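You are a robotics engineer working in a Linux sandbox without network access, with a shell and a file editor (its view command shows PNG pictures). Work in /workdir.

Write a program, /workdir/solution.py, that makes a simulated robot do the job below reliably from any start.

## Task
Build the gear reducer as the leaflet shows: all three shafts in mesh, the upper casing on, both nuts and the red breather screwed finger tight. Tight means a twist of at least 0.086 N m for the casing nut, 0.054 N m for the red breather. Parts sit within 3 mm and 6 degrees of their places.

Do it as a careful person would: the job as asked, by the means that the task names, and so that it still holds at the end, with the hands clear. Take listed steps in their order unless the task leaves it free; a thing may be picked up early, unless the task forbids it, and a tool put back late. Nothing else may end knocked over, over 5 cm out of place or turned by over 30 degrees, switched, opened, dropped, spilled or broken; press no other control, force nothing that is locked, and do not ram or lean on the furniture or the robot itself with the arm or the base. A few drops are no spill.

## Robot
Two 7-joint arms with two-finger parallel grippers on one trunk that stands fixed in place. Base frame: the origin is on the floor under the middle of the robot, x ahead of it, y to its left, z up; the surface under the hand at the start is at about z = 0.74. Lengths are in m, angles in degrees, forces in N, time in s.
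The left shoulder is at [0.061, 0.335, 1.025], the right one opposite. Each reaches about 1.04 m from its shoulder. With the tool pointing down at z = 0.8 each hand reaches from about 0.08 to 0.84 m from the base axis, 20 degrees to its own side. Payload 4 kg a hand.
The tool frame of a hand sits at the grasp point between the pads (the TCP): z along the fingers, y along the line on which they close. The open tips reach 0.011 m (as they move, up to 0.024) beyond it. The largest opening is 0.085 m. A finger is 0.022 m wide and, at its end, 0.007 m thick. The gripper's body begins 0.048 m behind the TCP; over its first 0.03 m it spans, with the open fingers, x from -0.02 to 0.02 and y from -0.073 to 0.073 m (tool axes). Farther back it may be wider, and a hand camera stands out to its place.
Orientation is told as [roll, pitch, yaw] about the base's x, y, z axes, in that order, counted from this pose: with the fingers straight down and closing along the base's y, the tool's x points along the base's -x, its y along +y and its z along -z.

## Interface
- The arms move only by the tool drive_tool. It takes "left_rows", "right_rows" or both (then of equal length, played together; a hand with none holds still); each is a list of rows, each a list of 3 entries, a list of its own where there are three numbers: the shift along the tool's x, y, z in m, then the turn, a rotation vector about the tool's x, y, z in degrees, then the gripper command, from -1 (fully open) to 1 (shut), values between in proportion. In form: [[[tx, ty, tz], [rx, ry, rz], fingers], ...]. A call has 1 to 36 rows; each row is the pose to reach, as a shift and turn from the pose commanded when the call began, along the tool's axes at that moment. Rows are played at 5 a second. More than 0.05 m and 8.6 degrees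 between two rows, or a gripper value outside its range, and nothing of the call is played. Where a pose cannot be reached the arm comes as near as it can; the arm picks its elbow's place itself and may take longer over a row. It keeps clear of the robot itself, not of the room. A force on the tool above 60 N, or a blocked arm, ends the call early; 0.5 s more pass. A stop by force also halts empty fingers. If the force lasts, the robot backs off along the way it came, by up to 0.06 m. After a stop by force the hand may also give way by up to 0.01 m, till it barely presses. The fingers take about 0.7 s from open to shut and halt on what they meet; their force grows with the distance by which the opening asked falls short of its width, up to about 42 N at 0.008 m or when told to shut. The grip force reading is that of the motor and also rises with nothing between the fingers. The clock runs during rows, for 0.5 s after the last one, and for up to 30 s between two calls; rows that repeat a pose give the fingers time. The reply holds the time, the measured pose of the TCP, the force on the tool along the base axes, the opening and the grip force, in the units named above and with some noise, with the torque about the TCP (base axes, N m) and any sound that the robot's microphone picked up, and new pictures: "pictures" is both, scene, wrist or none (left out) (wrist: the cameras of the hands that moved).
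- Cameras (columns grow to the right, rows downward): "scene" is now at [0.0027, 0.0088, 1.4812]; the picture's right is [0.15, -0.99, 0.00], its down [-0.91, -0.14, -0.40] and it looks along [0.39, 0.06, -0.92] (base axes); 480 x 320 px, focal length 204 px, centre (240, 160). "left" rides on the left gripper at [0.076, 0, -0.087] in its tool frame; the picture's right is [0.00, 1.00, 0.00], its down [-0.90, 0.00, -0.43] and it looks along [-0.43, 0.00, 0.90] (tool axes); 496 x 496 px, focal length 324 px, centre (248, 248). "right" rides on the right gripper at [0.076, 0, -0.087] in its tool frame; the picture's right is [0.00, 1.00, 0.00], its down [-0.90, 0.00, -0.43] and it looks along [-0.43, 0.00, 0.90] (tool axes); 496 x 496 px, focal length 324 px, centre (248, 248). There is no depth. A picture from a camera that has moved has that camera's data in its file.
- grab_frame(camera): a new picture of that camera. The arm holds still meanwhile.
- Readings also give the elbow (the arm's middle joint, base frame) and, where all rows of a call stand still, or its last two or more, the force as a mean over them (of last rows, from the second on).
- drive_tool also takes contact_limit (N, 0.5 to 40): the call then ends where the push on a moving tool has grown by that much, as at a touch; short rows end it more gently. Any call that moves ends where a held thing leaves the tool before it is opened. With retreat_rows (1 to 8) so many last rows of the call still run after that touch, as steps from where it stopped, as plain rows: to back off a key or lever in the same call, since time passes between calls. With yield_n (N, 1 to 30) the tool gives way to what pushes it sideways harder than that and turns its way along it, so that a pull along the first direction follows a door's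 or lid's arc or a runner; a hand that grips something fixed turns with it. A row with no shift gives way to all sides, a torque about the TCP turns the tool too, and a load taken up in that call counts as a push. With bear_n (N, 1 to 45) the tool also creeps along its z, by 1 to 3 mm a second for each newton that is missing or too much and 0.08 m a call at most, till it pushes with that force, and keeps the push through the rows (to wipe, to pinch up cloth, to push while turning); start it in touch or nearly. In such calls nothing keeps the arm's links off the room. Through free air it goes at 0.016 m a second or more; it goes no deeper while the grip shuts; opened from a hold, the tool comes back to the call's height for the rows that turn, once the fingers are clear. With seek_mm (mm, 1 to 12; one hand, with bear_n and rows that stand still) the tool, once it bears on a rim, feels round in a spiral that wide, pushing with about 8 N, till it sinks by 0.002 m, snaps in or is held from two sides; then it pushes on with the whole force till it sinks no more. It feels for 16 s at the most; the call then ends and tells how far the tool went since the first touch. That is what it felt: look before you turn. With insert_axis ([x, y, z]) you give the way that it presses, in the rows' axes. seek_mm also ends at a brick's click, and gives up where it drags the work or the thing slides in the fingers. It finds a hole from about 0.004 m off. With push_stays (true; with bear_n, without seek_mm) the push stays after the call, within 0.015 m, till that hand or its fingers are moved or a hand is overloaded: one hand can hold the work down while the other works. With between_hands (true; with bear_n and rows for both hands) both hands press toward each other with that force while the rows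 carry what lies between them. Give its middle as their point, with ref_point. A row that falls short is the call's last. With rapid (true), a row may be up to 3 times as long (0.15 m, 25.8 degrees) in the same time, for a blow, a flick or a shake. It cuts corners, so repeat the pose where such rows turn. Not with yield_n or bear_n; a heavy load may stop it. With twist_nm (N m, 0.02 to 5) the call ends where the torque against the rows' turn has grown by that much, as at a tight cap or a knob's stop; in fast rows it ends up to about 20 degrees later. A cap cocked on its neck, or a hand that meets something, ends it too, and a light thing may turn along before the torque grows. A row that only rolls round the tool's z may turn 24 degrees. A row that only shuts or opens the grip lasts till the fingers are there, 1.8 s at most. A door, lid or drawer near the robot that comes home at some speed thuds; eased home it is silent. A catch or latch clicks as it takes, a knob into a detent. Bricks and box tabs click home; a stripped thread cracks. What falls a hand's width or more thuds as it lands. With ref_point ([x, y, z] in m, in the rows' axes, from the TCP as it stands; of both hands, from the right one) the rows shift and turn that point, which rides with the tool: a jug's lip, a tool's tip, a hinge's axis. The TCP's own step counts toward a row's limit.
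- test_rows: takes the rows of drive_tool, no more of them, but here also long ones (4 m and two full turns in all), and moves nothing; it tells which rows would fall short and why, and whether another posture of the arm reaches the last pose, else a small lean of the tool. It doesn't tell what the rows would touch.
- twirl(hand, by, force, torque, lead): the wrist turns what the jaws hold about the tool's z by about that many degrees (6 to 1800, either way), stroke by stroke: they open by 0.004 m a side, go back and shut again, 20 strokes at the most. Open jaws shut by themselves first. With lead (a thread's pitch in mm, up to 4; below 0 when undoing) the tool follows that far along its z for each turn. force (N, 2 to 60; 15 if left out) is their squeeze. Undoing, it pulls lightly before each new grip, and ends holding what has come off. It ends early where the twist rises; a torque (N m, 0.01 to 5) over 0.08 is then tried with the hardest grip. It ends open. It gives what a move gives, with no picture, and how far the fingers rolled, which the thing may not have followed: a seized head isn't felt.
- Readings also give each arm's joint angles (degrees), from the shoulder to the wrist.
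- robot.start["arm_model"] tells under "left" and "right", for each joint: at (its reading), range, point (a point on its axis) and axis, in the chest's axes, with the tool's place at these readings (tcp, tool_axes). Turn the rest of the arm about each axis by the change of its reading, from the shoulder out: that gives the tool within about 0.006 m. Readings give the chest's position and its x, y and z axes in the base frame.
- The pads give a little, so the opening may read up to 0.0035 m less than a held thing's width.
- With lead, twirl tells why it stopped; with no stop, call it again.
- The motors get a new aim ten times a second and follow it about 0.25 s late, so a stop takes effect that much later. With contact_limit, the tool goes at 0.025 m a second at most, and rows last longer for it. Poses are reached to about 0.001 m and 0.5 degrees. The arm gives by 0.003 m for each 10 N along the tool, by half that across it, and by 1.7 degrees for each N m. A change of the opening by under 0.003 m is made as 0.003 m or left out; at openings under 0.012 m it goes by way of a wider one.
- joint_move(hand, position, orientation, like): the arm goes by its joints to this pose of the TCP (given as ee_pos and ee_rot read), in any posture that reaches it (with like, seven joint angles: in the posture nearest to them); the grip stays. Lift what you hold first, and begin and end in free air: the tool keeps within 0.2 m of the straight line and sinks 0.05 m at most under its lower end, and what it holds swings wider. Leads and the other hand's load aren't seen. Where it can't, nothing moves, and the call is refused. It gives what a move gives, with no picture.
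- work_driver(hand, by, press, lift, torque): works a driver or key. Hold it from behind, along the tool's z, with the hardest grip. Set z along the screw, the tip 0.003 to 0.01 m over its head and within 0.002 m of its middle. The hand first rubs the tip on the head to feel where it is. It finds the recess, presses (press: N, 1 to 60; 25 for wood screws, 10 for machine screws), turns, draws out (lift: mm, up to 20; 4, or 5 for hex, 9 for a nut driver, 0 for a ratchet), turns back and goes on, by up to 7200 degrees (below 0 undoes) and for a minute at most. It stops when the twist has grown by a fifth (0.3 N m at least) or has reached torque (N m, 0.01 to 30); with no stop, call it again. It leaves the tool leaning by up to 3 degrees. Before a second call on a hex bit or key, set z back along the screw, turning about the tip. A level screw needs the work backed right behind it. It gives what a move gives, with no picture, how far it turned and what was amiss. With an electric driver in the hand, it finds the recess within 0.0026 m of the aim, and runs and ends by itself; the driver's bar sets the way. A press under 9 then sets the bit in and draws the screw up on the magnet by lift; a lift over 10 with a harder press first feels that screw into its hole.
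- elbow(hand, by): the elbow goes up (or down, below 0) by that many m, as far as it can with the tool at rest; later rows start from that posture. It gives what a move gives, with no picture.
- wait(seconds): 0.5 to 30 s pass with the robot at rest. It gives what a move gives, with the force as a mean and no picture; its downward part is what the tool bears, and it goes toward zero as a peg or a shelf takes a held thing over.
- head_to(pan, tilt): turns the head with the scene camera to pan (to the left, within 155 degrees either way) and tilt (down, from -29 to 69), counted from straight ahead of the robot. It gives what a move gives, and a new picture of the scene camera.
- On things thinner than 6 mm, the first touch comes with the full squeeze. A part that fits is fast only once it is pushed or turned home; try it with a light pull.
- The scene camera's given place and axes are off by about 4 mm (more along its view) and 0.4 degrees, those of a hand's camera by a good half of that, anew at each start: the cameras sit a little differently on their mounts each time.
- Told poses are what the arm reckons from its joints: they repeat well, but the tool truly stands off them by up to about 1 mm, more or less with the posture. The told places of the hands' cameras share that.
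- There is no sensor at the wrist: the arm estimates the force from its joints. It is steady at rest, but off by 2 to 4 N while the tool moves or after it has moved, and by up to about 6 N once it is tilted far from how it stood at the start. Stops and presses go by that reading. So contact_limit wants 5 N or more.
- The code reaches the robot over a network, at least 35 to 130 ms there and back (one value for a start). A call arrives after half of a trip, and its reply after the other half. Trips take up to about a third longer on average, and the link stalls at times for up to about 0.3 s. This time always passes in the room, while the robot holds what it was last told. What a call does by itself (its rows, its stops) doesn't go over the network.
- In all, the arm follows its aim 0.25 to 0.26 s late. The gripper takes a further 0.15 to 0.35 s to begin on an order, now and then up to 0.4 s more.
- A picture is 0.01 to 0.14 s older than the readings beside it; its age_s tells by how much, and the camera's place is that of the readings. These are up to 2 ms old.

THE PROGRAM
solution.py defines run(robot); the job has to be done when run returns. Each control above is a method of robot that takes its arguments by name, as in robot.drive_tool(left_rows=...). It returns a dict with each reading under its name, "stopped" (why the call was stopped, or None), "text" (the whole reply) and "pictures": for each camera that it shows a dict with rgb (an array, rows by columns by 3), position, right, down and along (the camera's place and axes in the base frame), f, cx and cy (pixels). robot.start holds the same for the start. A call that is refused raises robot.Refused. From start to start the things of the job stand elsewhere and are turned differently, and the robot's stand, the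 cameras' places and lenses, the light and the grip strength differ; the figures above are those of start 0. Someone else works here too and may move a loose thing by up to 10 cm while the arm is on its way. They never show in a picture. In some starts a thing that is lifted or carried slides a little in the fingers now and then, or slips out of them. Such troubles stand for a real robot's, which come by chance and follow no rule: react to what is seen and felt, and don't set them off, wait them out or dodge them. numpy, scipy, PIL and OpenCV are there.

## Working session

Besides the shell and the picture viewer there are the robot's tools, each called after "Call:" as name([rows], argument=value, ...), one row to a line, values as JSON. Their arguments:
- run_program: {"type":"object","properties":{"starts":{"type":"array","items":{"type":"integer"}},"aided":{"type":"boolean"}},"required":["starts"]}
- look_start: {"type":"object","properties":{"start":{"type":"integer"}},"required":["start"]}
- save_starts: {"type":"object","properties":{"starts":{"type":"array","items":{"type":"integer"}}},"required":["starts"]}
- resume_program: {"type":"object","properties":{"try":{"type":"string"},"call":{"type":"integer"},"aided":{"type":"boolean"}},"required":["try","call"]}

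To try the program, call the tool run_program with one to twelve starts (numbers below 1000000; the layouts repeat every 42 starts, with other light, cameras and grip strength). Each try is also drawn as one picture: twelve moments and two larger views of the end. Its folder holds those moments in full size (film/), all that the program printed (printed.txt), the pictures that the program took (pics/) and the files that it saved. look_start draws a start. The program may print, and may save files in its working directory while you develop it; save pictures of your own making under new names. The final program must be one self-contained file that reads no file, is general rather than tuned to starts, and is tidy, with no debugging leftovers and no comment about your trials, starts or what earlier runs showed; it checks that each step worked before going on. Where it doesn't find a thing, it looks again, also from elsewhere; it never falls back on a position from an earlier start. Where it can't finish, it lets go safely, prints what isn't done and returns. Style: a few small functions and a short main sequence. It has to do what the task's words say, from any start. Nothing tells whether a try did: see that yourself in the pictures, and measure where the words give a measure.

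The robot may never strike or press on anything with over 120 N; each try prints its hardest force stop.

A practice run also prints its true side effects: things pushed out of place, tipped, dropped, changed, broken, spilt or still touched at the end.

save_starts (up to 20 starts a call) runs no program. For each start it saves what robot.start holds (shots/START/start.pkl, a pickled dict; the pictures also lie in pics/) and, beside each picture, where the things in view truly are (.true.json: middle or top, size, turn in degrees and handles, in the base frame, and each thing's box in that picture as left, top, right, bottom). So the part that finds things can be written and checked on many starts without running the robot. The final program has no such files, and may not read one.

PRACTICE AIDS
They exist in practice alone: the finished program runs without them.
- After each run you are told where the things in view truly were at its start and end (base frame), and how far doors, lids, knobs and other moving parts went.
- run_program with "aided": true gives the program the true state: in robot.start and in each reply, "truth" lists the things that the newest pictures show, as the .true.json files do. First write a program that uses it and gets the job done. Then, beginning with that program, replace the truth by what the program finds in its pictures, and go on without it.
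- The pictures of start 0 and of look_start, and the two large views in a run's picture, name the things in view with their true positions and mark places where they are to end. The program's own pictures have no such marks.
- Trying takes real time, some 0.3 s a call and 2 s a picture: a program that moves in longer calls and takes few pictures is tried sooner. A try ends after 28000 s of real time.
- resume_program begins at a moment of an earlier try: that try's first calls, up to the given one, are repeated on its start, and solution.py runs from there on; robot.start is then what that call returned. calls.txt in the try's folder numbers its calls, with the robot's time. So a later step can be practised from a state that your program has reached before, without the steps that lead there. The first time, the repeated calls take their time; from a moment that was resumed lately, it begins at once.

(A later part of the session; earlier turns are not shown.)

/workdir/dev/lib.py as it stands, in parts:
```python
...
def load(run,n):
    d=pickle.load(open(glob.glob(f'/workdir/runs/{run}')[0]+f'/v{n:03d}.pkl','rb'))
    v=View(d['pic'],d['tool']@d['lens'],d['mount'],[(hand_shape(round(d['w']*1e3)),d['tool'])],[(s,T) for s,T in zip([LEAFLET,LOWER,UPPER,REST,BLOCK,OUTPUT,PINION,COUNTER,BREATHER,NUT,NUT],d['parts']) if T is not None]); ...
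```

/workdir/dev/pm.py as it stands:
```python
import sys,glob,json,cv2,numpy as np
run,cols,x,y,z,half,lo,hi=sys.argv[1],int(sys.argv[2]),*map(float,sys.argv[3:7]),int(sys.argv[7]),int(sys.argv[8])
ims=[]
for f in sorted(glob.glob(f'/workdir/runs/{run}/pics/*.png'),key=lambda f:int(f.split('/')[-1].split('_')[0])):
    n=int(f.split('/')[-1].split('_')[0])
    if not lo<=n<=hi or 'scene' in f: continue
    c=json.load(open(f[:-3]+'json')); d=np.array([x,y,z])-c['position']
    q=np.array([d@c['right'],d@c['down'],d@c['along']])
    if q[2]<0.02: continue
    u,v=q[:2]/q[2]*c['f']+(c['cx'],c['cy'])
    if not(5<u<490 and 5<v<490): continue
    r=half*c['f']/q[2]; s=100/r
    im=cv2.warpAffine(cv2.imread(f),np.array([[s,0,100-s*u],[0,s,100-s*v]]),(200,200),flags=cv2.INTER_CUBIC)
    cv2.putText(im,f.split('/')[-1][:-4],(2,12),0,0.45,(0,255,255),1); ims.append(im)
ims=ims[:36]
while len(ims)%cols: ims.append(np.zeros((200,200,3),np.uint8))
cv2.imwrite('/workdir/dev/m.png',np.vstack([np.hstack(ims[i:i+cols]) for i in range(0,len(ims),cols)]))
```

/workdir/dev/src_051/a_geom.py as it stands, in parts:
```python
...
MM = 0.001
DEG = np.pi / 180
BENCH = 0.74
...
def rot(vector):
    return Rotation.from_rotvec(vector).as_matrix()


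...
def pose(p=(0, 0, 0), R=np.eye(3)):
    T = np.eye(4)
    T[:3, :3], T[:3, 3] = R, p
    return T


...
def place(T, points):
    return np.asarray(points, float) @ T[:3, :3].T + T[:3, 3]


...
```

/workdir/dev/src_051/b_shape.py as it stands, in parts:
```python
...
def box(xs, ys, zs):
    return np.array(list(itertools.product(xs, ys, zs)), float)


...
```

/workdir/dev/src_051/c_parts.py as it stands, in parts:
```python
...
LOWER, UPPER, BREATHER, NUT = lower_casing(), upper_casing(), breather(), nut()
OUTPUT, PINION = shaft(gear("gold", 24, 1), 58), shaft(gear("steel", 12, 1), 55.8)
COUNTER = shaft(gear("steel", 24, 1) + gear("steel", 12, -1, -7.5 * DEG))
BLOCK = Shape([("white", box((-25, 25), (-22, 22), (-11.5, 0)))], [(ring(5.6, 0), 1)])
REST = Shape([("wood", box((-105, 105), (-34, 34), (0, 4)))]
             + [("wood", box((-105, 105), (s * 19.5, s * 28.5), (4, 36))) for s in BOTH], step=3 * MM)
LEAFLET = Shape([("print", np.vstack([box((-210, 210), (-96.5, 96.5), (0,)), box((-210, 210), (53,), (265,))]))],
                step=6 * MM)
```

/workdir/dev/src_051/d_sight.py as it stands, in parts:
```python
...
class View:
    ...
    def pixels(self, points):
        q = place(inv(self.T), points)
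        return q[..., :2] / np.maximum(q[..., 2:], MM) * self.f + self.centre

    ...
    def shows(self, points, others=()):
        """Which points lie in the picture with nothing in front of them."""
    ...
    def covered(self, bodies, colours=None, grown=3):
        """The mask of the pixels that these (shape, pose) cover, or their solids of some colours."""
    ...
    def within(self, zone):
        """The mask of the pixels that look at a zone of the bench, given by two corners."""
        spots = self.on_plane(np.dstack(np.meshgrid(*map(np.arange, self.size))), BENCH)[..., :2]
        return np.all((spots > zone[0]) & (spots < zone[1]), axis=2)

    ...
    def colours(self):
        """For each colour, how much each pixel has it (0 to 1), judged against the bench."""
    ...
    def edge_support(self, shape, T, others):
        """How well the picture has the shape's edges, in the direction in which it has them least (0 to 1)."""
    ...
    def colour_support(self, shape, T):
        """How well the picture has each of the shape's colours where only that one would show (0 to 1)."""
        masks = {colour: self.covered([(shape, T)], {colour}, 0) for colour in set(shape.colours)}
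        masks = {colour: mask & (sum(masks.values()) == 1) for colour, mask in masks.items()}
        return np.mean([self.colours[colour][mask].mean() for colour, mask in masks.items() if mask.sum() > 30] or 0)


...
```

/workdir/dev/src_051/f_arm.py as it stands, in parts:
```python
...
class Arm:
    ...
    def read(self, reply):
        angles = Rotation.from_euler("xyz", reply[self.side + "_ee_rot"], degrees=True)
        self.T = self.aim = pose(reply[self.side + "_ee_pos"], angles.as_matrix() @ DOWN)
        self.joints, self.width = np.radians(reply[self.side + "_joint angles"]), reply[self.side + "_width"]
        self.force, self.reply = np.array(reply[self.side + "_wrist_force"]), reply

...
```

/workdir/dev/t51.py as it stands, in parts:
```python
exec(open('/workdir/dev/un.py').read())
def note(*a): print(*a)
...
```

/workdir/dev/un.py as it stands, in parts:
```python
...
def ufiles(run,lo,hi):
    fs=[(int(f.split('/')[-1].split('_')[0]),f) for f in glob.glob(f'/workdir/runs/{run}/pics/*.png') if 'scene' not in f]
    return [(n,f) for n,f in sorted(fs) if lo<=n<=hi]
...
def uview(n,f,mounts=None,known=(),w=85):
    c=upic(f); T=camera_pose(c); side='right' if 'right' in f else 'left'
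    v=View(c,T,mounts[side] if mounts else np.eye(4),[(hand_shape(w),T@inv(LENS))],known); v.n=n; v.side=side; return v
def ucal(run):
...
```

View /workdir/dev/m.png

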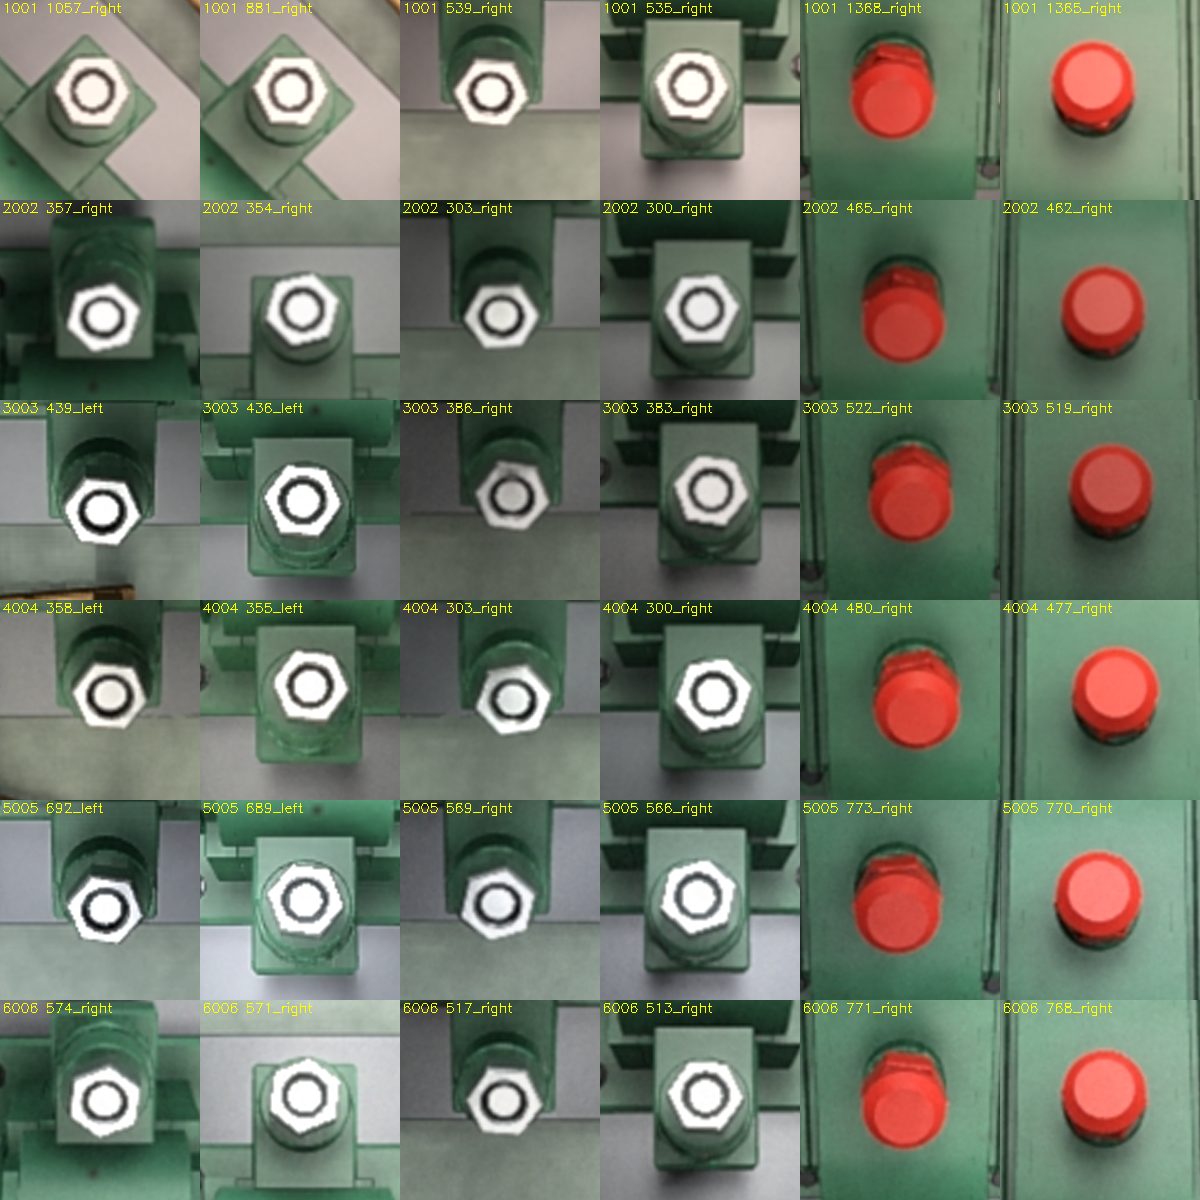

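```bash
cd /workdir && cat > dev/chk2.py <<'E'
import sys,glob,json,cv2,numpy as np
def pics(run):
    fs=[f for f in glob.glob(f'/workdir/runs/{run}/pics/*.png') if 'scene' not in f]
    return sorted(fs,key=lambda f:int(f.split('/')[-1].split('_')[0]))
def crop(f,p,half):
    c=json.load(open(f[:-3]+'json')); d=np.array(p)-c['position']
    q=np.array([d@c['right'],d@c['down'],d@c['along']])
    if not 0.17<q[2]<0.23 or c['along'][2]>-0.97: return None
    u,v=q[:2]/q[2]*c['f']+(c['cx'],c['cy'])
    if abs(u-248)>8 or abs(v-248)>8: return None
    d=np.array(p)+(0.014,-0.05,0)-c['position']; q=np.array([d@c['right'],d@c['down'],d@c['along']]); u,v=q[:2]/q[2]*c['f']+(c['cx'],c['cy'])
    r=half*c['f']/q[2]; s=160/r
    im=cv2.warpAffine(cv2.imread(f),np.array([[s,0,160-s*u],[0,s,160-s*v]]),(320,320),flags=cv2.INTER_CUBIC)
    cv2.putText(im,f.split('/')[-3][9:]+' '+f.split('/')[-1][:-4],(2,12),0,0.45,(0,255,255),1); return im
ims=[]
for a in sys.argv[1:]:
    run,x,y=a.split(','); x,y=float(x),float(y)
    got=[im for im in (crop(f,(x-0.001,y+0.053,0.794),0.085) for f in pics(run)) if im is not None]
    ims.append(got[-1] if got else np.zeros((320,320,3),np.uint8))
cv2.imwrite('/workdir/dev/m.png',np.vstack([np.hstack(ims[i:i+4]) for i in range(0,len(ims),4)]))
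E
python3 dev/chk2.py 053_start36,0.53,-0.008 053_start37,0.48,-0.108 053_start38,0.43,0.092 053_start39,0.43,-0.058 053_start40,0.48,-0.008 053_start41,0.48,-0.008 054_start1001,0.53,-0.108 054_start2002,0.48,-0.058 054_start3003,0.53,-0.108 054_start4004,0.43,0.042 054_start5005,0.48,0.042 054_start6006,0.48,-0.058; cp dev/m.png dev/m2.png; python3 dev/pm.py 054_start1001 9 0.495 -0.43 0.75 0.05 540 1400
```

```text
(no output)
```

View /workdir/dev/m2.png

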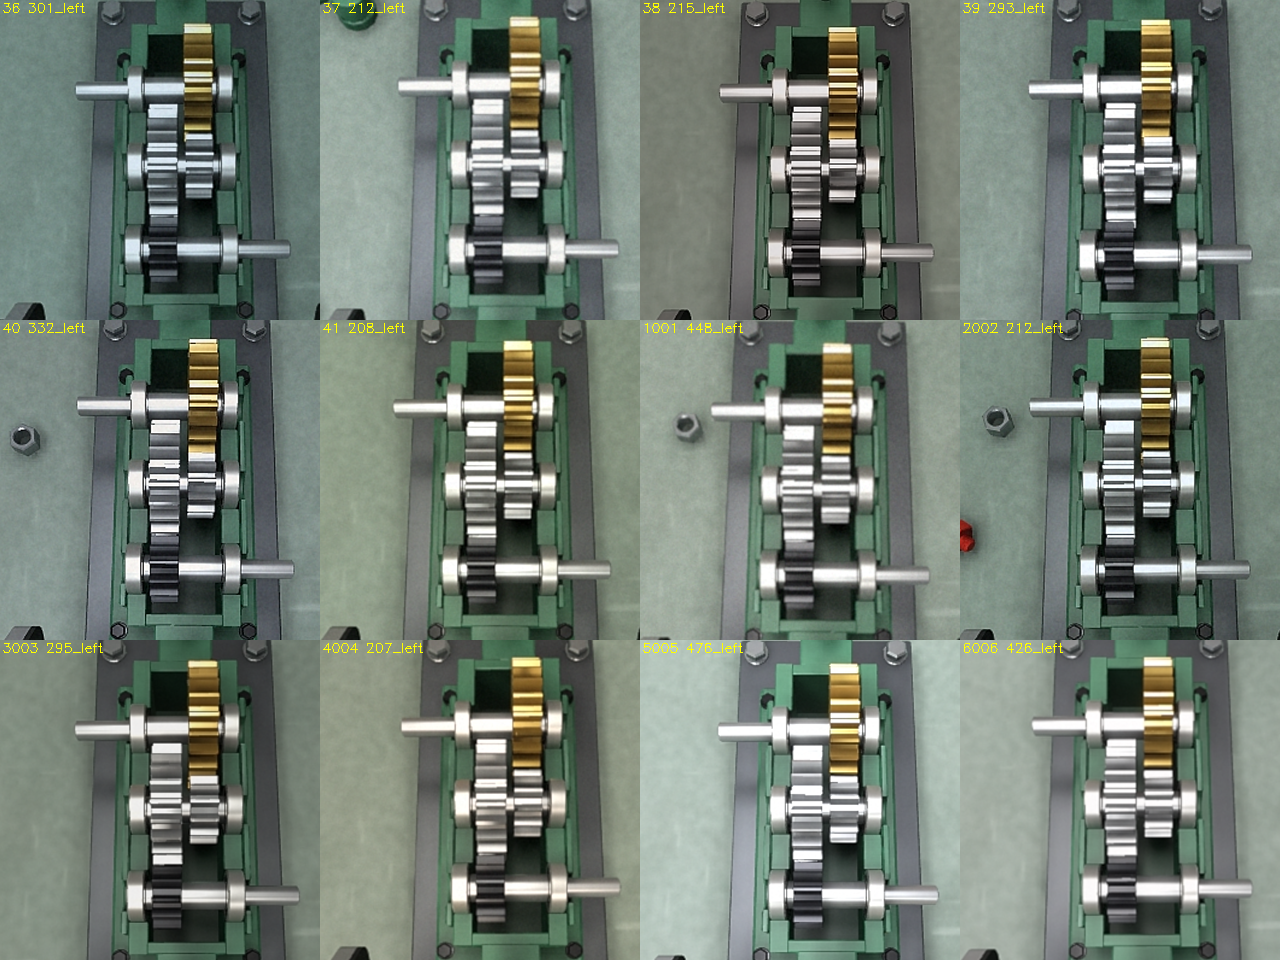

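View /workdir/dev/m.png

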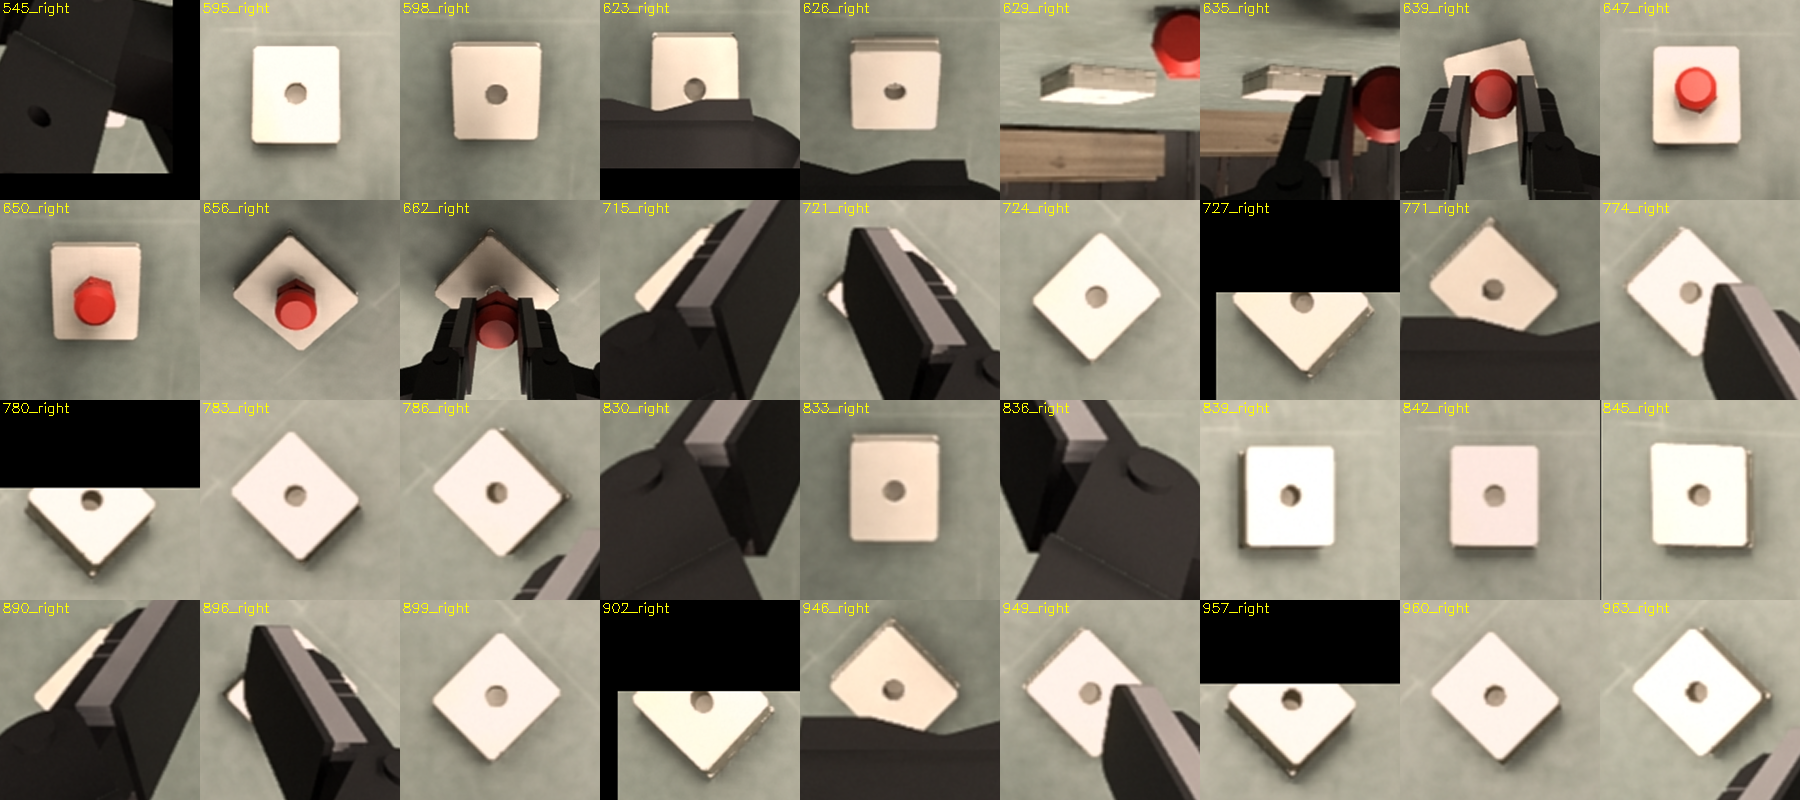

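```bash
cd /workdir && cat dev/un.py; grep -n "white" solution.py; ls dev | head -100; ls runs | wc -l; df -h /workdir | tail -1; nproc
```

```text
exec(open('/workdir/dev/lib.py').read())
def note(*a): pass
LENS=None
def upic(f):
    c=json.load(open(f[:-3]+'json')); c['rgb']=cv2.imread(f)[...,::-1].copy(); return c
def ufiles(run,lo,hi):
    fs=[(int(f.split('/')[-1].split('_')[0]),f) for f in glob.glob(f'/workdir/runs/{run}/pics/*.png') if 'scene' not in f]
    return [(n,f) for n,f in sorted(fs) if lo<=n<=hi]
LENS=load('043_start150',1).d['lens']
def uview(n,f,mounts=None,known=(),w=85):
    c=upic(f); T=camera_pose(c); side='right' if 'right' in f else 'left'
    v=View(c,T,mounts[side] if mounts else np.eye(4),[(hand_shape(w),T@inv(LENS))],known); v.n=n; v.side=side; return v
def ucal(run):
    fs=ufiles(run,1,10**6)[:30]; V=[uview(*x) for x in fs]
    p=upic(sorted(glob.glob(f'/workdir/runs/{run}/pics/*scene.png'))[1]); leaf=find_leaflet(View(p,camera_pose(p)))
    low=Part('l',LOWER); T=find(low,V[:18],[(LEAFLET,leaf)])
    groups={s:[v for v in V if v.side==s] for s in ('left','right')}
    fits=[fit_mounts(list(groups.values()),turned(T,Z*t)) for t in (0,np.pi)]
    sc,T,m=max(fits,key=lambda f:f[0]); mounts=dict(zip(groups,m))
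    for v in V: v.mount=mounts[v.side]
    leaf=refine(LEAFLET,shifted(leaf,-X*0.012),V[:18],(20,20,0.1,0.05,0.05,5),(12,10,8,6,4,3,2))[0]
    return T,mounts,leaf,V
290:BLOCK = Shape([("white", box((-25, 25), (-22, 22), (-11.5, 0)))], [(ring(5.6, 0), 1)])
374:                  "white": grey * bright, "steel": np.maximum(grey, glint * (1 - warm) * ramp(green, 0.08, 0.03))}
536:    alike = view.covered(known, {colour, "print", "steel", "white" if colour == "steel" else colour})
723:    """The pose of the leaflet's stand whose outline holds the most white, or None."""
724:    worth = binary_fill_holes(view.colours["white"] > 0.4) - 0.4
aided.py
b1.py
b2.py
ba.py
base.py
build.py
c1.py
cal0.npy
cals.pkl
chk.py
chk2.py
cl.py
col.py
core.py
d1.py
d2.py
d3.py
det.py
drop.py
drop2.py
e1.py
e2.py
e3.py
e4.py
e5.py
e6.py
e7.py
e8.py
ed.py
ev.sh
f1.py
f2.py
f3.py
f4.py
final.py
final_candidate_043.py
g1.py
g2.py
g3.py
gt.pkl
gt.py
gt.txt
handshot.py
hooks.py
l.sh
lastv.py
lib.py
m.png
m1.png
m2.png
main1.py
main2.py
mc.py
models.py
mont.py
mount0.pkl
mount1.pkl
mount10.pkl
mount11.pkl
mount12.pkl
mount13.pkl
mount14.pkl
mount15.pkl
mount16.pkl
mount18.pkl
mount19.pkl
mount2.pkl
mount20.pkl
mount21.pkl
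mount22.pkl
mount23.pkl
mount24.pkl
mount25.pkl
mount26.pkl
mount27.pkl
mount29.pkl
mount3.pkl
mount4.pkl
mount5.pkl
mount6.pkl
mount7.pkl
mount8.pkl
mount9.pkl
o1.py
o1.txt
o2.py
o2.txt
o3.py
o4.py
p1.py
p2.py
p3.py
p30.py
p31.py
p32.py
p33.py
p34.py
p35.py
p36.py
p37.py
233
/dev/vda        252G   34G   48G  42% /
2
```

```bash
cd /workdir && cat dev/lib.py | head -70; cat > dev/w1.py <<'E'
exec(open('/workdir/dev/un.py').read())
run='054_start1001'
T,mounts,leaf,V=ucal(run)
B=pose((0.495,-0.43,BENCH+0.0115),rot(Z*-90*DEG))
known=[(LOWER,T),(UPPER,T),(LEAFLET,leaf)]
for n,f in ufiles(run,1,130)+ufiles(run,664,970):
    v=uview(n,f,mounts,known)
    pts=place(B,box((-18,18),(-15,15),(0,))*MM)
    if not v.shows(pts).all(): continue
    logs=np.log(cv2.GaussianBlur(v.rgb.astype(np.float32),(0,0),1.0)+8)
    free=~v.covered(v.blockers+v.known); bench=v.within([(0.25,-0.58),(0.69,0.58)])&free
    med=np.median(logs[bench if bench.mean()>0.05 else free],axis=0)
    uv=v.pixels(pts).round().astype(int); px=v.rgb[uv[:,1],uv[:,0]].mean(0); r,g,b=(logs[uv[:,1],uv[:,0]]-med).mean(0)
    print(n,v.side,px.round(),'bench',(np.exp(med)-8).round(),'green %.3f r-b %.3f light %.2f'%(g-(r+b)/2,r-b,(r+g+b)/3),'white %.2f'%v.colours['white'][uv[:,1],uv[:,0]].mean(),'edge %.2f'%v.edge_support(BLOCK,B,known),'col %.2f'%v.colour_support(BLOCK,B))
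E
python3 dev/w1.py
```

```text
import glob,pickle,json,time
for _f in sorted(glob.glob('/workdir/src/*.py')): exec(compile(open(_f).read(),_f,'exec'))
def draw(v,items,sc=3,pad=12,size=None,gamma=1):
    U=[]
    for sh,T in items:
        i=v.edges_of(sh,T,[it for it in items if it[1] is not T]);U.append(v.pixels(place(T,sh.points[i])))
    U=np.vstack(U) if U else np.zeros((0,2))
    if len(U) and pad is not None: lo=np.maximum(U.min(0)-pad,0).astype(int);hi=np.minimum(U.max(0)+pad,v.size).astype(int)
    else: lo=np.zeros(2,int);hi=v.size
    if size: sc=size/max(hi-lo)
    im=cv2.resize(v.rgb[lo[1]:hi[1],lo[0]:hi[0],::-1],None,fx=sc,fy=sc,interpolation=cv2.INTER_CUBIC)
    if gamma!=1: im=(255*(im/255.)**gamma).astype(np.uint8)
    for u in ((U-lo+0.5)*sc-0.5): cv2.circle(im,tuple((u*8).astype(int)),6,(255,0,255),-1,cv2.LINE_AA,3)
    return im
def tile(ims,cols,out='dev/m.png'):
    h=max(i.shape[0] for i in ims);w=max(i.shape[1] for i in ims)
    ims=[cv2.copyMakeBorder(i,0,h-i.shape[0],0,w-i.shape[1],0) for i in ims]
    while len(ims)%cols: ims.append(ims[0]*0)
    cv2.imwrite(out,np.vstack([np.hstack(ims[i:i+cols]) for i in range(0,len(ims),cols)]))
class Fake:
    def __init__(s,n): s.start=pickle.load(open(f'/workdir/shots/{n}/start.pkl','rb'))
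def load(run,n):
    d=pickle.load(open(glob.glob(f'/workdir/runs/{run}')[0]+f'/v{n:03d}.pkl','rb'))
    v=View(d['pic'],d['tool']@d['lens'],d['mount'],[(hand_shape(round(d['w']*1e3)),d['tool'])],[(s,T) for s,T in zip([LEAFLET,LOWER,UPPER,REST,BLOCK,OUTPUT,PINION,COUNTER,BREATHER,NUT,NUT],d['parts']) if T is not None]);v.d=d;v.n=n;return v
62 right [254. 248. 239.] bench [177. 172. 154.] green -0.032 r-b -0.070 light 0.38 white 0.34 edge 0.53 col 0.26
65 right [255. 238. 228.] bench [162. 159. 141.] green -0.062 r-b -0.023 light 0.43 white 1.00 edge 0.63 col 0.91
69 right [255. 239. 228.] bench [164. 163. 144.] green -0.066 r-b -0.019 light 0.41 white 1.00 edge 0.74 col 0.88
724 right [255. 251. 236.] bench [170. 167. 149.] green -0.021 r-b -0.049 light 0.41 white 0.15 edge 0.79 col 0.20
783 right [255. 240. 231.] bench [172. 168. 150.] green -0.051 r-b -0.034 light 0.38 white 0.88 edge 0.50 col 0.72
786 right [255. 241. 230.] bench [179. 174. 156.] green -0.042 r-b -0.033 light 0.34 white 0.62 edge 0.55 col 0.49
839 right [254. 255. 254.] bench [189. 184. 165.] green -0.037 r-b -0.129 light 0.34 white 0.48 edge 0.48 col 0.34
842 right [253. 232. 222.] bench [165. 161. 144.] green -0.063 r-b -0.000 light 0.39 white 0.99 edge 0.64 col 0.88
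845 right [255. 255. 246.] bench [187. 183. 164.] green -0.021 r-b -0.092 light 0.34 white 0.11 edge 0.63 col 0.08
899 right [255. 242. 230.] bench [167. 163. 145.] green -0.044 r-b -0.031 light 0.41 white 0.68 edge 0.75 col 0.70
960 right [255. 244. 235.] bench [176. 171. 154.] green -0.041 r-b -0.049 light 0.37 white 0.61 edge 0.44 col 0.53
963 right [255. 255. 252.] bench [196. 191. 172.] green -0.032 r-b -0.119 light 0.30 white 0.35 edge 0.43 col 0.24
```

```bash
cd /workdir && cat dev/hooks.py; cat dev/final.py | head -40; ls -d runs/04[3-9]* runs/05* | wc -l; ls runs/052*/ | head -20; ls -t dev/*.py | head -20
```

```text
import pickle, time, os
LOG = {'n': 0, 'calls': 0, 'step': 0, 'skip': 0}
def _f(v, k=1e3, d=1): return np.round(np.asarray(v) * k, d).tolist()
def note(*a):
    with open('log.txt', 'a') as f: print('#', *a, file=f)
def _p(T): return 'None' if T is None else f"{_f(T[:3,3])} z{_f(T[:3,2],1,3)} x{_f(T[:3,0],1,3)}"
class _Proxy:
    def __init__(s, r): s.r = r; s.start = r.start; s.Refused = r.Refused
    def __getattr__(s, name):
        fn = getattr(s.r, name)
        def w(**k):
            LOG['calls'] += 1; LOG['last'] = name + ' ' + ' '.join(f'{a}={len(b) if a.endswith("rows") else b}' for a, b in k.items() if a not in ('like', 'position', 'orientation')).replace('left_rows=', '').replace('right_rows=', '')
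            r = fn(**k)
            if name == 'test_rows' and 'every' not in r['text']: note('test', r['text'][:130])
            if name == 'head_to':
                pickle.dump(dict(pic=r['pictures']['scene'], truth=r.get('truth')), open(f"s{LOG['calls']:03d}.pkl", 'wb'))
            return r
        return w
_pic = Arm.picture
def _picture(self, *a):
    v = _pic(self, *a); LOG['n'] += 1; v.n = LOG['n']
    pickle.dump(dict(pic={k: x for k, x in self.reply['pictures'][self.side].items()}, tool=self.T, lens=self.lens, mount=self.mount, w=self.width, side=self.side, truth=self.reply.get('truth'),
                     parts=[p.T for p in _parts(LOG['job'])], load=self.load and (self.load.part.name, self.load.held)), open(f"v{v.n:03d}.pkl", 'wb'))
    note('view', v.n)
    return v
Arm.picture = _picture
_read = Arm.read
def _rd(self, reply):
    _read(self, reply)
    with open('log.txt', 'a') as f:
        print(f"{LOG['calls']} {reply['clock']:.1f} {self.side[0]} {LOG.get('last','').replace('drive_tool','D')} p{_f(self.T[:3,3])} r{reply[self.side+'_ee_rot']} F{self.force.tolist()} M{reply[self.side+'_wrist_torque']} w{self.width*1e3:.1f} g{reply[self.side+'_grip_force']} q{_f(self.joints,1/DEG,0)} {('STOP ' + reply['stopped'][:200]) if reply.get('stopped') else ''} {reply.get('fingers rolled', '')} {' '.join(l for l in reply['text'].split(chr(10)) if 'sound' in l or 'heard' in l or 'short' in l)}".replace(', ', ' '), file=f)
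Arm.read = _rd
def _trace(name, show):
    fn = globals()[name]
    def w(*a, **k):
        t = time.process_time()
        try: r = fn(*a, **k)
        except Failed as e:
            note(name, 'FAILED', e); raise
        note(name, show(r, *a, **k), f'[{time.process_time()-t:.1f}s]'); return r
    globals()[name] = w
def _parts(job): return [job.leaflet, job.lower, *job.loose]
def _name(shape): return next((k for k, v in globals().items() if v is shape and k.isupper()), '?')
_refine = refine
def refine(shape, T, views, *a, **k):
    r = _refine(shape, T, views, *a, **k)
    import sys
    by = sys._getframe(1).f_code.co_name
    if by not in ('find', 'lock_on', 'best_of', '<listcomp>'):
        note('check_load' if by == 'fit' else by, _name(shape), f"v{[getattr(v,'n',0) for v in views][:6]} {_p(r[0])} moved {_f(r[0][:3,3]-T[:3,3])} {_f(rotvec(r[0][:3,:3]@T[:3,:3].T),1/DEG)} s{_f(r[1][:6],1,2)}")
    return r
_lock = lock_on
def lock_on(part, T, views, *a, **k):
    r = _lock(part, T, views, *a, **k)
    import sys
    by = sys._getframe(1).f_code.co_name
    if by not in ('find', 'best_of', '<listcomp>'):
        note('settle' if by == 'fit' else by, part.name, f"v{[getattr(v,'n',0) for v in views]} {_p(r[0])} moved {_f(r[0][:3,3]-T[:3,3])} s{_f(r[1],1,2)}")
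    return r
_trace('find', lambda r, part, *a: f"{part.name} {_p(r)}")
_trace('find_leaflet', lambda r, *a: _p(r))
_trace('relay', lambda r, job, part, *a: part.name)
_trace('fit_mounts', lambda r, *a: f"{[_f(m[:3,3],d=2)+_f(rotvec(m[:3,:3]),1/DEG,2) for m in r[2]]} {_p(r[1])} s{r[0]:.2f}")
_trace('carry', lambda r, *a: '')
_best = best_plan
def best_plan(job, part, *a, **k):
    r = _best(job, part, *a, **k)
    import sys
    if sys._getframe(1).f_code.co_name in ('fetch', 'screw_on') or r:
        note('plan', f"{part.name} " + (f"{r[0].side} grip {_p(r[1].T)} to {_p(r[2])}" if r else 'none'))
    return r
_Job = Job
def Job(robot):
    if not globals().get('RESUME'):
        job = LOG['job'] = _Job(robot); LOG['start'] = robot.start
        return job
    st = pickle.load(open(RESUME, 'rb'))
    robot.start = LOG['start'] = st['start']
    job = LOG['job'] = _Job(robot); LOG['step'] = st['step']; LOG['again'] = st['again']; LOG['calls'] = st['calls']; LOG['n'] = st['n']
    for p, (T, f) in zip(_parts(job), st['parts']): p.T, p.fitted = T, f
    for p, h in zip(_parts(job), st.get('handled', [])): p.handled = h
    job.tried = st.get('tried', [])
    job.lower.anchor = job.lower.T
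    job.spots, job.surveys = st['spots'], st['surveys']
    now = robot.wait(seconds=0.5)
    for a, (m, o, l) in zip(job.arms, st['arms']):
        a.mount, a.opening = m, o; a.read(now)
        if l: a.load = Load(_parts(job)[l[0]], l[1], Grip(l[2], l[3]))
    return job
_attempt = attempt
def attempt(job, step, part, again):
    LOG['step'] += 1
    if globals().get('STOP') and STOP(job): raise SystemExit
    note('STEP', LOG['step'], part.name)
    t = time.process_time(); r = _attempt(job, step, part, again or LOG.pop('again', False))
    note('DONE' if r else 'ENDED', LOG['step'], 'call', LOG['calls'], f'cpu {time.process_time()-t:.0f}')
    pickle.dump(dict(start=LOG['start'], step=LOG['step'], calls=LOG['calls'], n=LOG['n'], parts=[(p.T, p.fitted) for p in _parts(job)], spots=job.spots, handled=[p.handled for p in _parts(job)], tried=job.tried, surveys=job.surveys, again=not r,
                     arms=[(a.mount, a.opening, a.load and (_parts(job).index(a.load.part), a.load.held, a.load.grip.T, a.load.grip.width)) for a in job.arms]), open(f"state{LOG['step']}.pkl", 'wb'))
    return r
_run = run
def run(robot):
    try: _run(_Proxy(robot))
    except SystemExit: pass
    import resource; note('RSS', resource.getrusage(resource.RUSAGE_SELF).ru_maxrss // 1000)
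import sys,glob,pickle,numpy as np
for d in sys.argv[1:]:
    last={}; nuts=[]
    for f in sorted(glob.glob(d+'/v[0-9]*.pkl'))[-45:] :
        v=pickle.load(open(f,'rb'))
        for t in v['truth'] or []:
            if 'nut' in t['name']: nuts.append(t)
            else: last[t['name']]=t
    L=v['parts'][1]; o=lambda t:np.round((np.array(t['centre'])-L[:3,3])*1e3).astype(int).tolist()
    ns={}
    for t in nuts:
        p=o(t)
        if abs(p[0])<6 and abs(abs(p[1])-100)<6: ns[np.sign(p[1])]=p
    print(d.split('/')[-1],*[f"{k.split()[0]}{o(last[k])}" for k in ('output shaft','countershaft','pinion shaft','upper casing','red breather') if k in last],'nuts',list(ns.values()))
72
runs/052_start194/:
calls.txt
film
film.png
log.txt
pics
printed.txt
s003.pkl
solution.py
state1.pkl
state10.pkl
state11.pkl
state12.pkl
state2.pkl
state3.pkl
state4.pkl
state5.pkl
state6.pkl
state7.pkl
state8.pkl
dev/w1.py
dev/chk2.py
dev/chk.py
dev/lastv.py
dev/t55.py
dev/t54.py
dev/t53.py
dev/t52.py
dev/drop2.py
dev/t51.py
dev/t50.py
dev/un.py
dev/pm.py
dev/final_candidate_043.py
dev/t44.py
dev/res.py
dev/t43.py
dev/final.py
dev/t42.py
dev/t41.py
```

```bash
cd /workdir && cat > dev/w2.py <<'E'
exec(open('/workdir/dev/lib.py').read())
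import sys
rows=[]
for d in sorted(glob.glob('/workdir/runs/04[0-9]*')+glob.glob('/workdir/runs/05[0-2]*')):
    try: st=pickle.load(open(d+'/state1.pkl','rb'))
    except Exception: continue
    run=d.split('/')[-1]; P=[T for T,_ in st['parts']]
    if P[4] is None or not glob.glob(d+'/v001.pkl'): print(run,'no block'); continue
    known=[(LEAFLET,P[0])]*(P[0] is not None)
    out=[];clip=[]
    for n in range(1,19):
        v=load(run,n); v.known=known; v.mount=st['arms'][v.d['side']=='right'][0]
        allk=[(s,T) for s,T in zip([LEAFLET,LOWER,UPPER,REST,BLOCK,OUTPUT,PINION,COUNTER,BREATHER,NUT,NUT],P) if T is not None]
        free=~v.covered(v.blockers+allk,grown=6)&v.within([(0.25,-0.58),(0.69,0.58)])
        clip.append((v.rgb.max(2)[free]>245).mean() if free.any() else 0)
        pts=place(P[4],box((-18,18),(-15,15),(0,))*MM)
        if not v.shows(pts).all(): continue
        uv=v.pixels(pts).round().astype(int); px=v.rgb[uv[:,1],uv[:,0]].mean(0)
        out.append(f"{px.round().astype(int).tolist()} {v.colour_support(BLOCK,P[4]):.2f}")
    print(run,'benchclip %.3f'%max(clip),*out,flush=True)
E
python3 dev/w2.py 2>&1 | sed 's/, / /g'
```

```text
040_start134 benchclip 0.000 [254 255 250] 0.89 [238 246 230] 0.96 [255 255 255] 0.81 [254 255 254] 0.90 [255 255 255] 0.84
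040_start135 benchclip 0.000 [251 248 230] 0.58 [255 255 253] 0.80 [251 251 235] 0.69 [255 255 249] 0.86
040_start136 benchclip 0.000 [255 252 232] 0.68 [255 255 247] 0.90 [255 247 225] 0.53 [255 255 254] 0.83
040_start137 benchclip 0.000 [242 232 211] 0.80 [254 253 238] 0.68 [255 255 239] 0.57 [246 240 222] 0.65 [249 242 225] 0.79 [248 240 221] 0.65
040_start138 benchclip 0.000 [240 240 236] 0.55 [246 246 242] 0.59 [254 254 254] 0.91 [253 253 251] 0.82
040_start139 benchclip 0.000 [210 229 226] 0.88 [206 225 223] 0.96 [232 252 250] 0.76 [252 254 255] 0.77 [227 248 246] 0.78
041_start140 benchclip 0.000 [251 245 228] 0.93 [254 248 230] 0.93 [253 250 232] 0.60 [254 255 242] 0.76
041_start141 benchclip 0.000 [236 241 224] 0.90 [238 244 227] 0.97 [243 247 232] 0.85 [248 250 239] 0.77 [254 254 254] 0.88
041_start142 benchclip 0.000 [178 170 153] 0.88 [252 244 222] 0.65 [233 222 203] 0.91
041_start143 benchclip 0.000 [230 213 192] 0.83 [244 228 216] 0.77 [228 214 203] 0.92 [224 209 196] 0.89
041_start144 benchclip 0.000 [234 238 232] 0.66 [235 230 212] 0.52 [253 255 251] 0.90 [249 254 252] 0.85
041_start145 benchclip 0.000 [234 236 218] 0.88 [228 230 211] 0.95 [246 248 228] 0.83 [255 255 248] 0.77 [254 254 249] 0.85
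043_start146 benchclip 0.000 [243 239 220] 0.87 [238 238 220] 0.84 [254 254 240] 0.89
043_start147 benchclip 0.000 [228 227 213] 0.83 [254 254 254] 0.86 [252 252 242] 0.96 [235 235 219] 0.88
043_start148 benchclip 0.000 [254 254 254] 0.83 [254 255 254] 0.81 [255 255 255] 0.75 [255 255 255] 0.76
043_start149 benchclip 0.000 [200 207 199] 0.92 [225 231 225] 0.75 [222 232 224] 0.83
043_start150 benchclip 0.000 [200 204 198] 0.93 [217 222 216] 0.80 [220 225 220] 0.67 [218 222 217] 0.74
043_start151 benchclip 0.000 [185 183 173] 0.90 [206 206 196] 0.87 [224 222 211] 0.79
045_start72 benchclip 0.000 [213 214 205] 0.92 [240 243 230] 0.96 [229 232 221] 0.79 [209 211 201] 0.80
045_start73 benchclip 0.000 [180 182 167] 0.89 [194 197 182] 0.77 [208 210 194] 0.89 [215 219 201] 0.85
045_start74 benchclip 0.000 [198 202 190] 0.91 [212 215 203] 0.91 [218 220 212] 0.97 [214 216 206] 0.81
045_start75 benchclip 0.000 [220 212 192] 0.90 [240 231 211] 0.75 [247 238 217] 0.80
045_start76 benchclip 0.000 [254 255 254] 0.91 [236 241 242] 0.89 [254 254 254] 0.82 [254 255 254] 0.81
045_start77 benchclip 0.000 [216 219 206] 0.73 [248 250 240] 0.83 [255 255 254] 0.98 [243 246 234] 0.92
046_start152 benchclip 0.000 [203 200 186] 0.81 [226 224 211] 0.73 [236 234 220] 0.84 [241 238 223] 0.77
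046_start153 benchclip 0.000 [211 206 185] 0.90 [238 231 212] 0.75 [242 238 218] 0.90
046_start154 benchclip 0.000 [232 228 212] 0.83 [253 253 254] 0.83 [252 249 243] 0.89
046_start155 benchclip 0.000 [206 202 194] 0.76 [206 200 190] 0.69 [213 210 204] 0.58 [214 211 206] 0.59 [208 204 201] 0.70
046_start156 benchclip 0.000 [255 254 230] 0.94 [254 254 242] 0.97 [255 255 234] 0.83 [254 254 228] 0.80
046_start157 benchclip 0.000 [206 205 186] 0.92 [250 248 228] 0.80 [248 245 225] 0.92 [239 238 216] 0.87
047_start158 benchclip 0.000 [253 250 235] 0.70 [255 254 237] 0.86 [255 254 236] 0.96 [254 249 230] 0.66
047_start159 benchclip 0.000 [230 240 230] 0.92 [229 237 228] 0.77 [251 255 250] 0.89
047_start160 benchclip 0.000 [254 254 254] 0.88 [254 255 254] 0.89 [254 254 253] 0.81 [255 255 255] 0.77
047_start161 benchclip 0.000 [188 190 172] 0.79 [253 254 238] 0.84 [222 226 207] 0.95 [211 215 197] 0.89
047_start168 benchclip 0.000 [230 227 212] 0.94 [254 254 242] 0.83 [254 253 239] 0.87
047_start169 benchclip 0.000 [232 223 203] 0.82 [255 255 242] 0.88 [242 238 218] 0.80
048_start170 benchclip 0.000 [211 215 210] 0.81 [220 224 220] 0.86 [200 202 198] 0.90
048_start171 benchclip 0.000 [255 251 244] 0.84 [255 251 244] 0.80 [254 254 250] 0.79
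048_start172 benchclip 0.000 [254 252 223] 0.11 [254 251 225] 0.14 [252 240 212] 0.40
048_start173 benchclip 0.000 [213 215 201] 0.71 [253 254 244] 0.81 [254 254 251] 0.96 [254 255 250] 0.90
048_start174 benchclip 0.000 [238 238 219] 0.89 [248 249 231] 0.85 [240 240 227] 0.94 [227 227 212] 0.77
048_start175 benchclip 0.000 [233 227 220] 0.83 [229 225 216] 0.68 [214 210 203] 0.61 [254 254 252] 0.79
049_start176 benchclip 0.000 [233 238 226] 0.86 [233 237 225] 0.91 [234 238 226] 0.82 [253 254 249] 0.79 [252 254 246] 0.89 [236 239 228] 0.81
049_start177 benchclip 0.000 [250 232 202] 0.63 [255 251 218] 0.04 [255 237 207] 0.69 [254 234 203] 0.78
049_start178 benchclip 0.000 [223 228 220] 0.96 [245 250 242] 0.90 [255 255 255] 0.80 [253 254 251] 0.83
049_start179 benchclip 0.000 [213 208 190] 0.81 [221 216 197] 0.76 [240 234 214] 0.83 [220 216 198] 0.72 [227 222 205] 0.84 [222 218 199] 0.77
049_start180 benchclip 0.000 [235 234 218] 0.85 [237 237 221] 0.77 [238 238 222] 0.92 [244 244 227] 0.89
049_start181 benchclip 0.000 [254 254 245] 0.89 [254 252 236] 0.93 [255 254 244] 0.74 [254 255 246] 0.75 [255 254 249] 0.85
050_start182 benchclip 0.000 [251 245 229] 0.95 [250 244 235] 0.94 [250 244 237] 0.82 [254 255 246] 0.82
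050_start183 benchclip 0.000 [255 253 240] 0.69 [255 253 238] 0.37 [248 244 240] 0.73 [255 255 254] 0.64 [254 250 248] 0.81
050_start184 benchclip 0.000 [193 203 193] 0.91 [236 248 239] 0.83 [234 246 238] 0.90
050_start185 benchclip 0.000 [214 214 195] 0.89 [252 253 234] 0.77 [248 248 229] 0.93 [222 223 204] 0.92
050_start186 benchclip 0.000 [246 242 218] 0.88 [206 204 183] 0.88 [231 227 206] 0.93 [217 213 192] 0.95
050_start187 benchclip 0.000 [254 254 251] 0.89 [254 253 243] 0.84 [254 252 252] 0.82 [254 255 254] 0.74 [254 254 252] 0.84
051_start188 benchclip 0.000 [254 254 254] 0.87 [249 248 246] 0.83 [240 241 238] 0.84
051_start189 benchclip 0.000 [254 255 249] 0.89 [255 255 255] 0.78 [255 254 255] 0.88 [255 255 255] 0.87
051_start190 benchclip 0.000 [242 241 232] 0.91 [240 238 230] 0.77 [245 244 236] 0.68 [235 234 226] 0.71
051_start191 benchclip 0.000 [243 239 226] 0.81 [255 254 254] 0.61 [243 243 246] 0.83
051_start192 benchclip 0.000 [254 249 226] 0.85 [255 254 253] 0.89 [255 255 245] 0.79 [249 242 228] 0.84
051_start193 benchclip 0.000 [213 212 199] 0.91 [244 242 231] 0.91 [252 250 238] 0.83
052_start194 benchclip 0.000 [197 191 171] 0.92 [233 226 204] 0.79 [232 224 202] 0.91 [245 236 212] 0.85
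052_start195 benchclip 0.000 [223 202 174] 0.90 [254 237 206] 0.54 [233 212 184] 0.89
052_start196 benchclip 0.000 [248 247 222] 0.75 [239 240 237] 0.83 [254 254 254] 0.87
052_start197 benchclip 0.000 [221 228 215] 0.88 [206 212 201] 0.96 [210 216 206] 0.83 [207 212 201] 0.74 [222 229 217] 0.83
052_start198 benchclip 0.000 [254 254 254] 0.90 [254 255 252] 0.92 [255 254 255] 0.81 [254 255 254] 0.81
052_start199 benchclip 0.000 [226 216 194] 0.91 [230 220 198] 0.78 [241 231 208] 0.91 [232 220 198] 0.86
```

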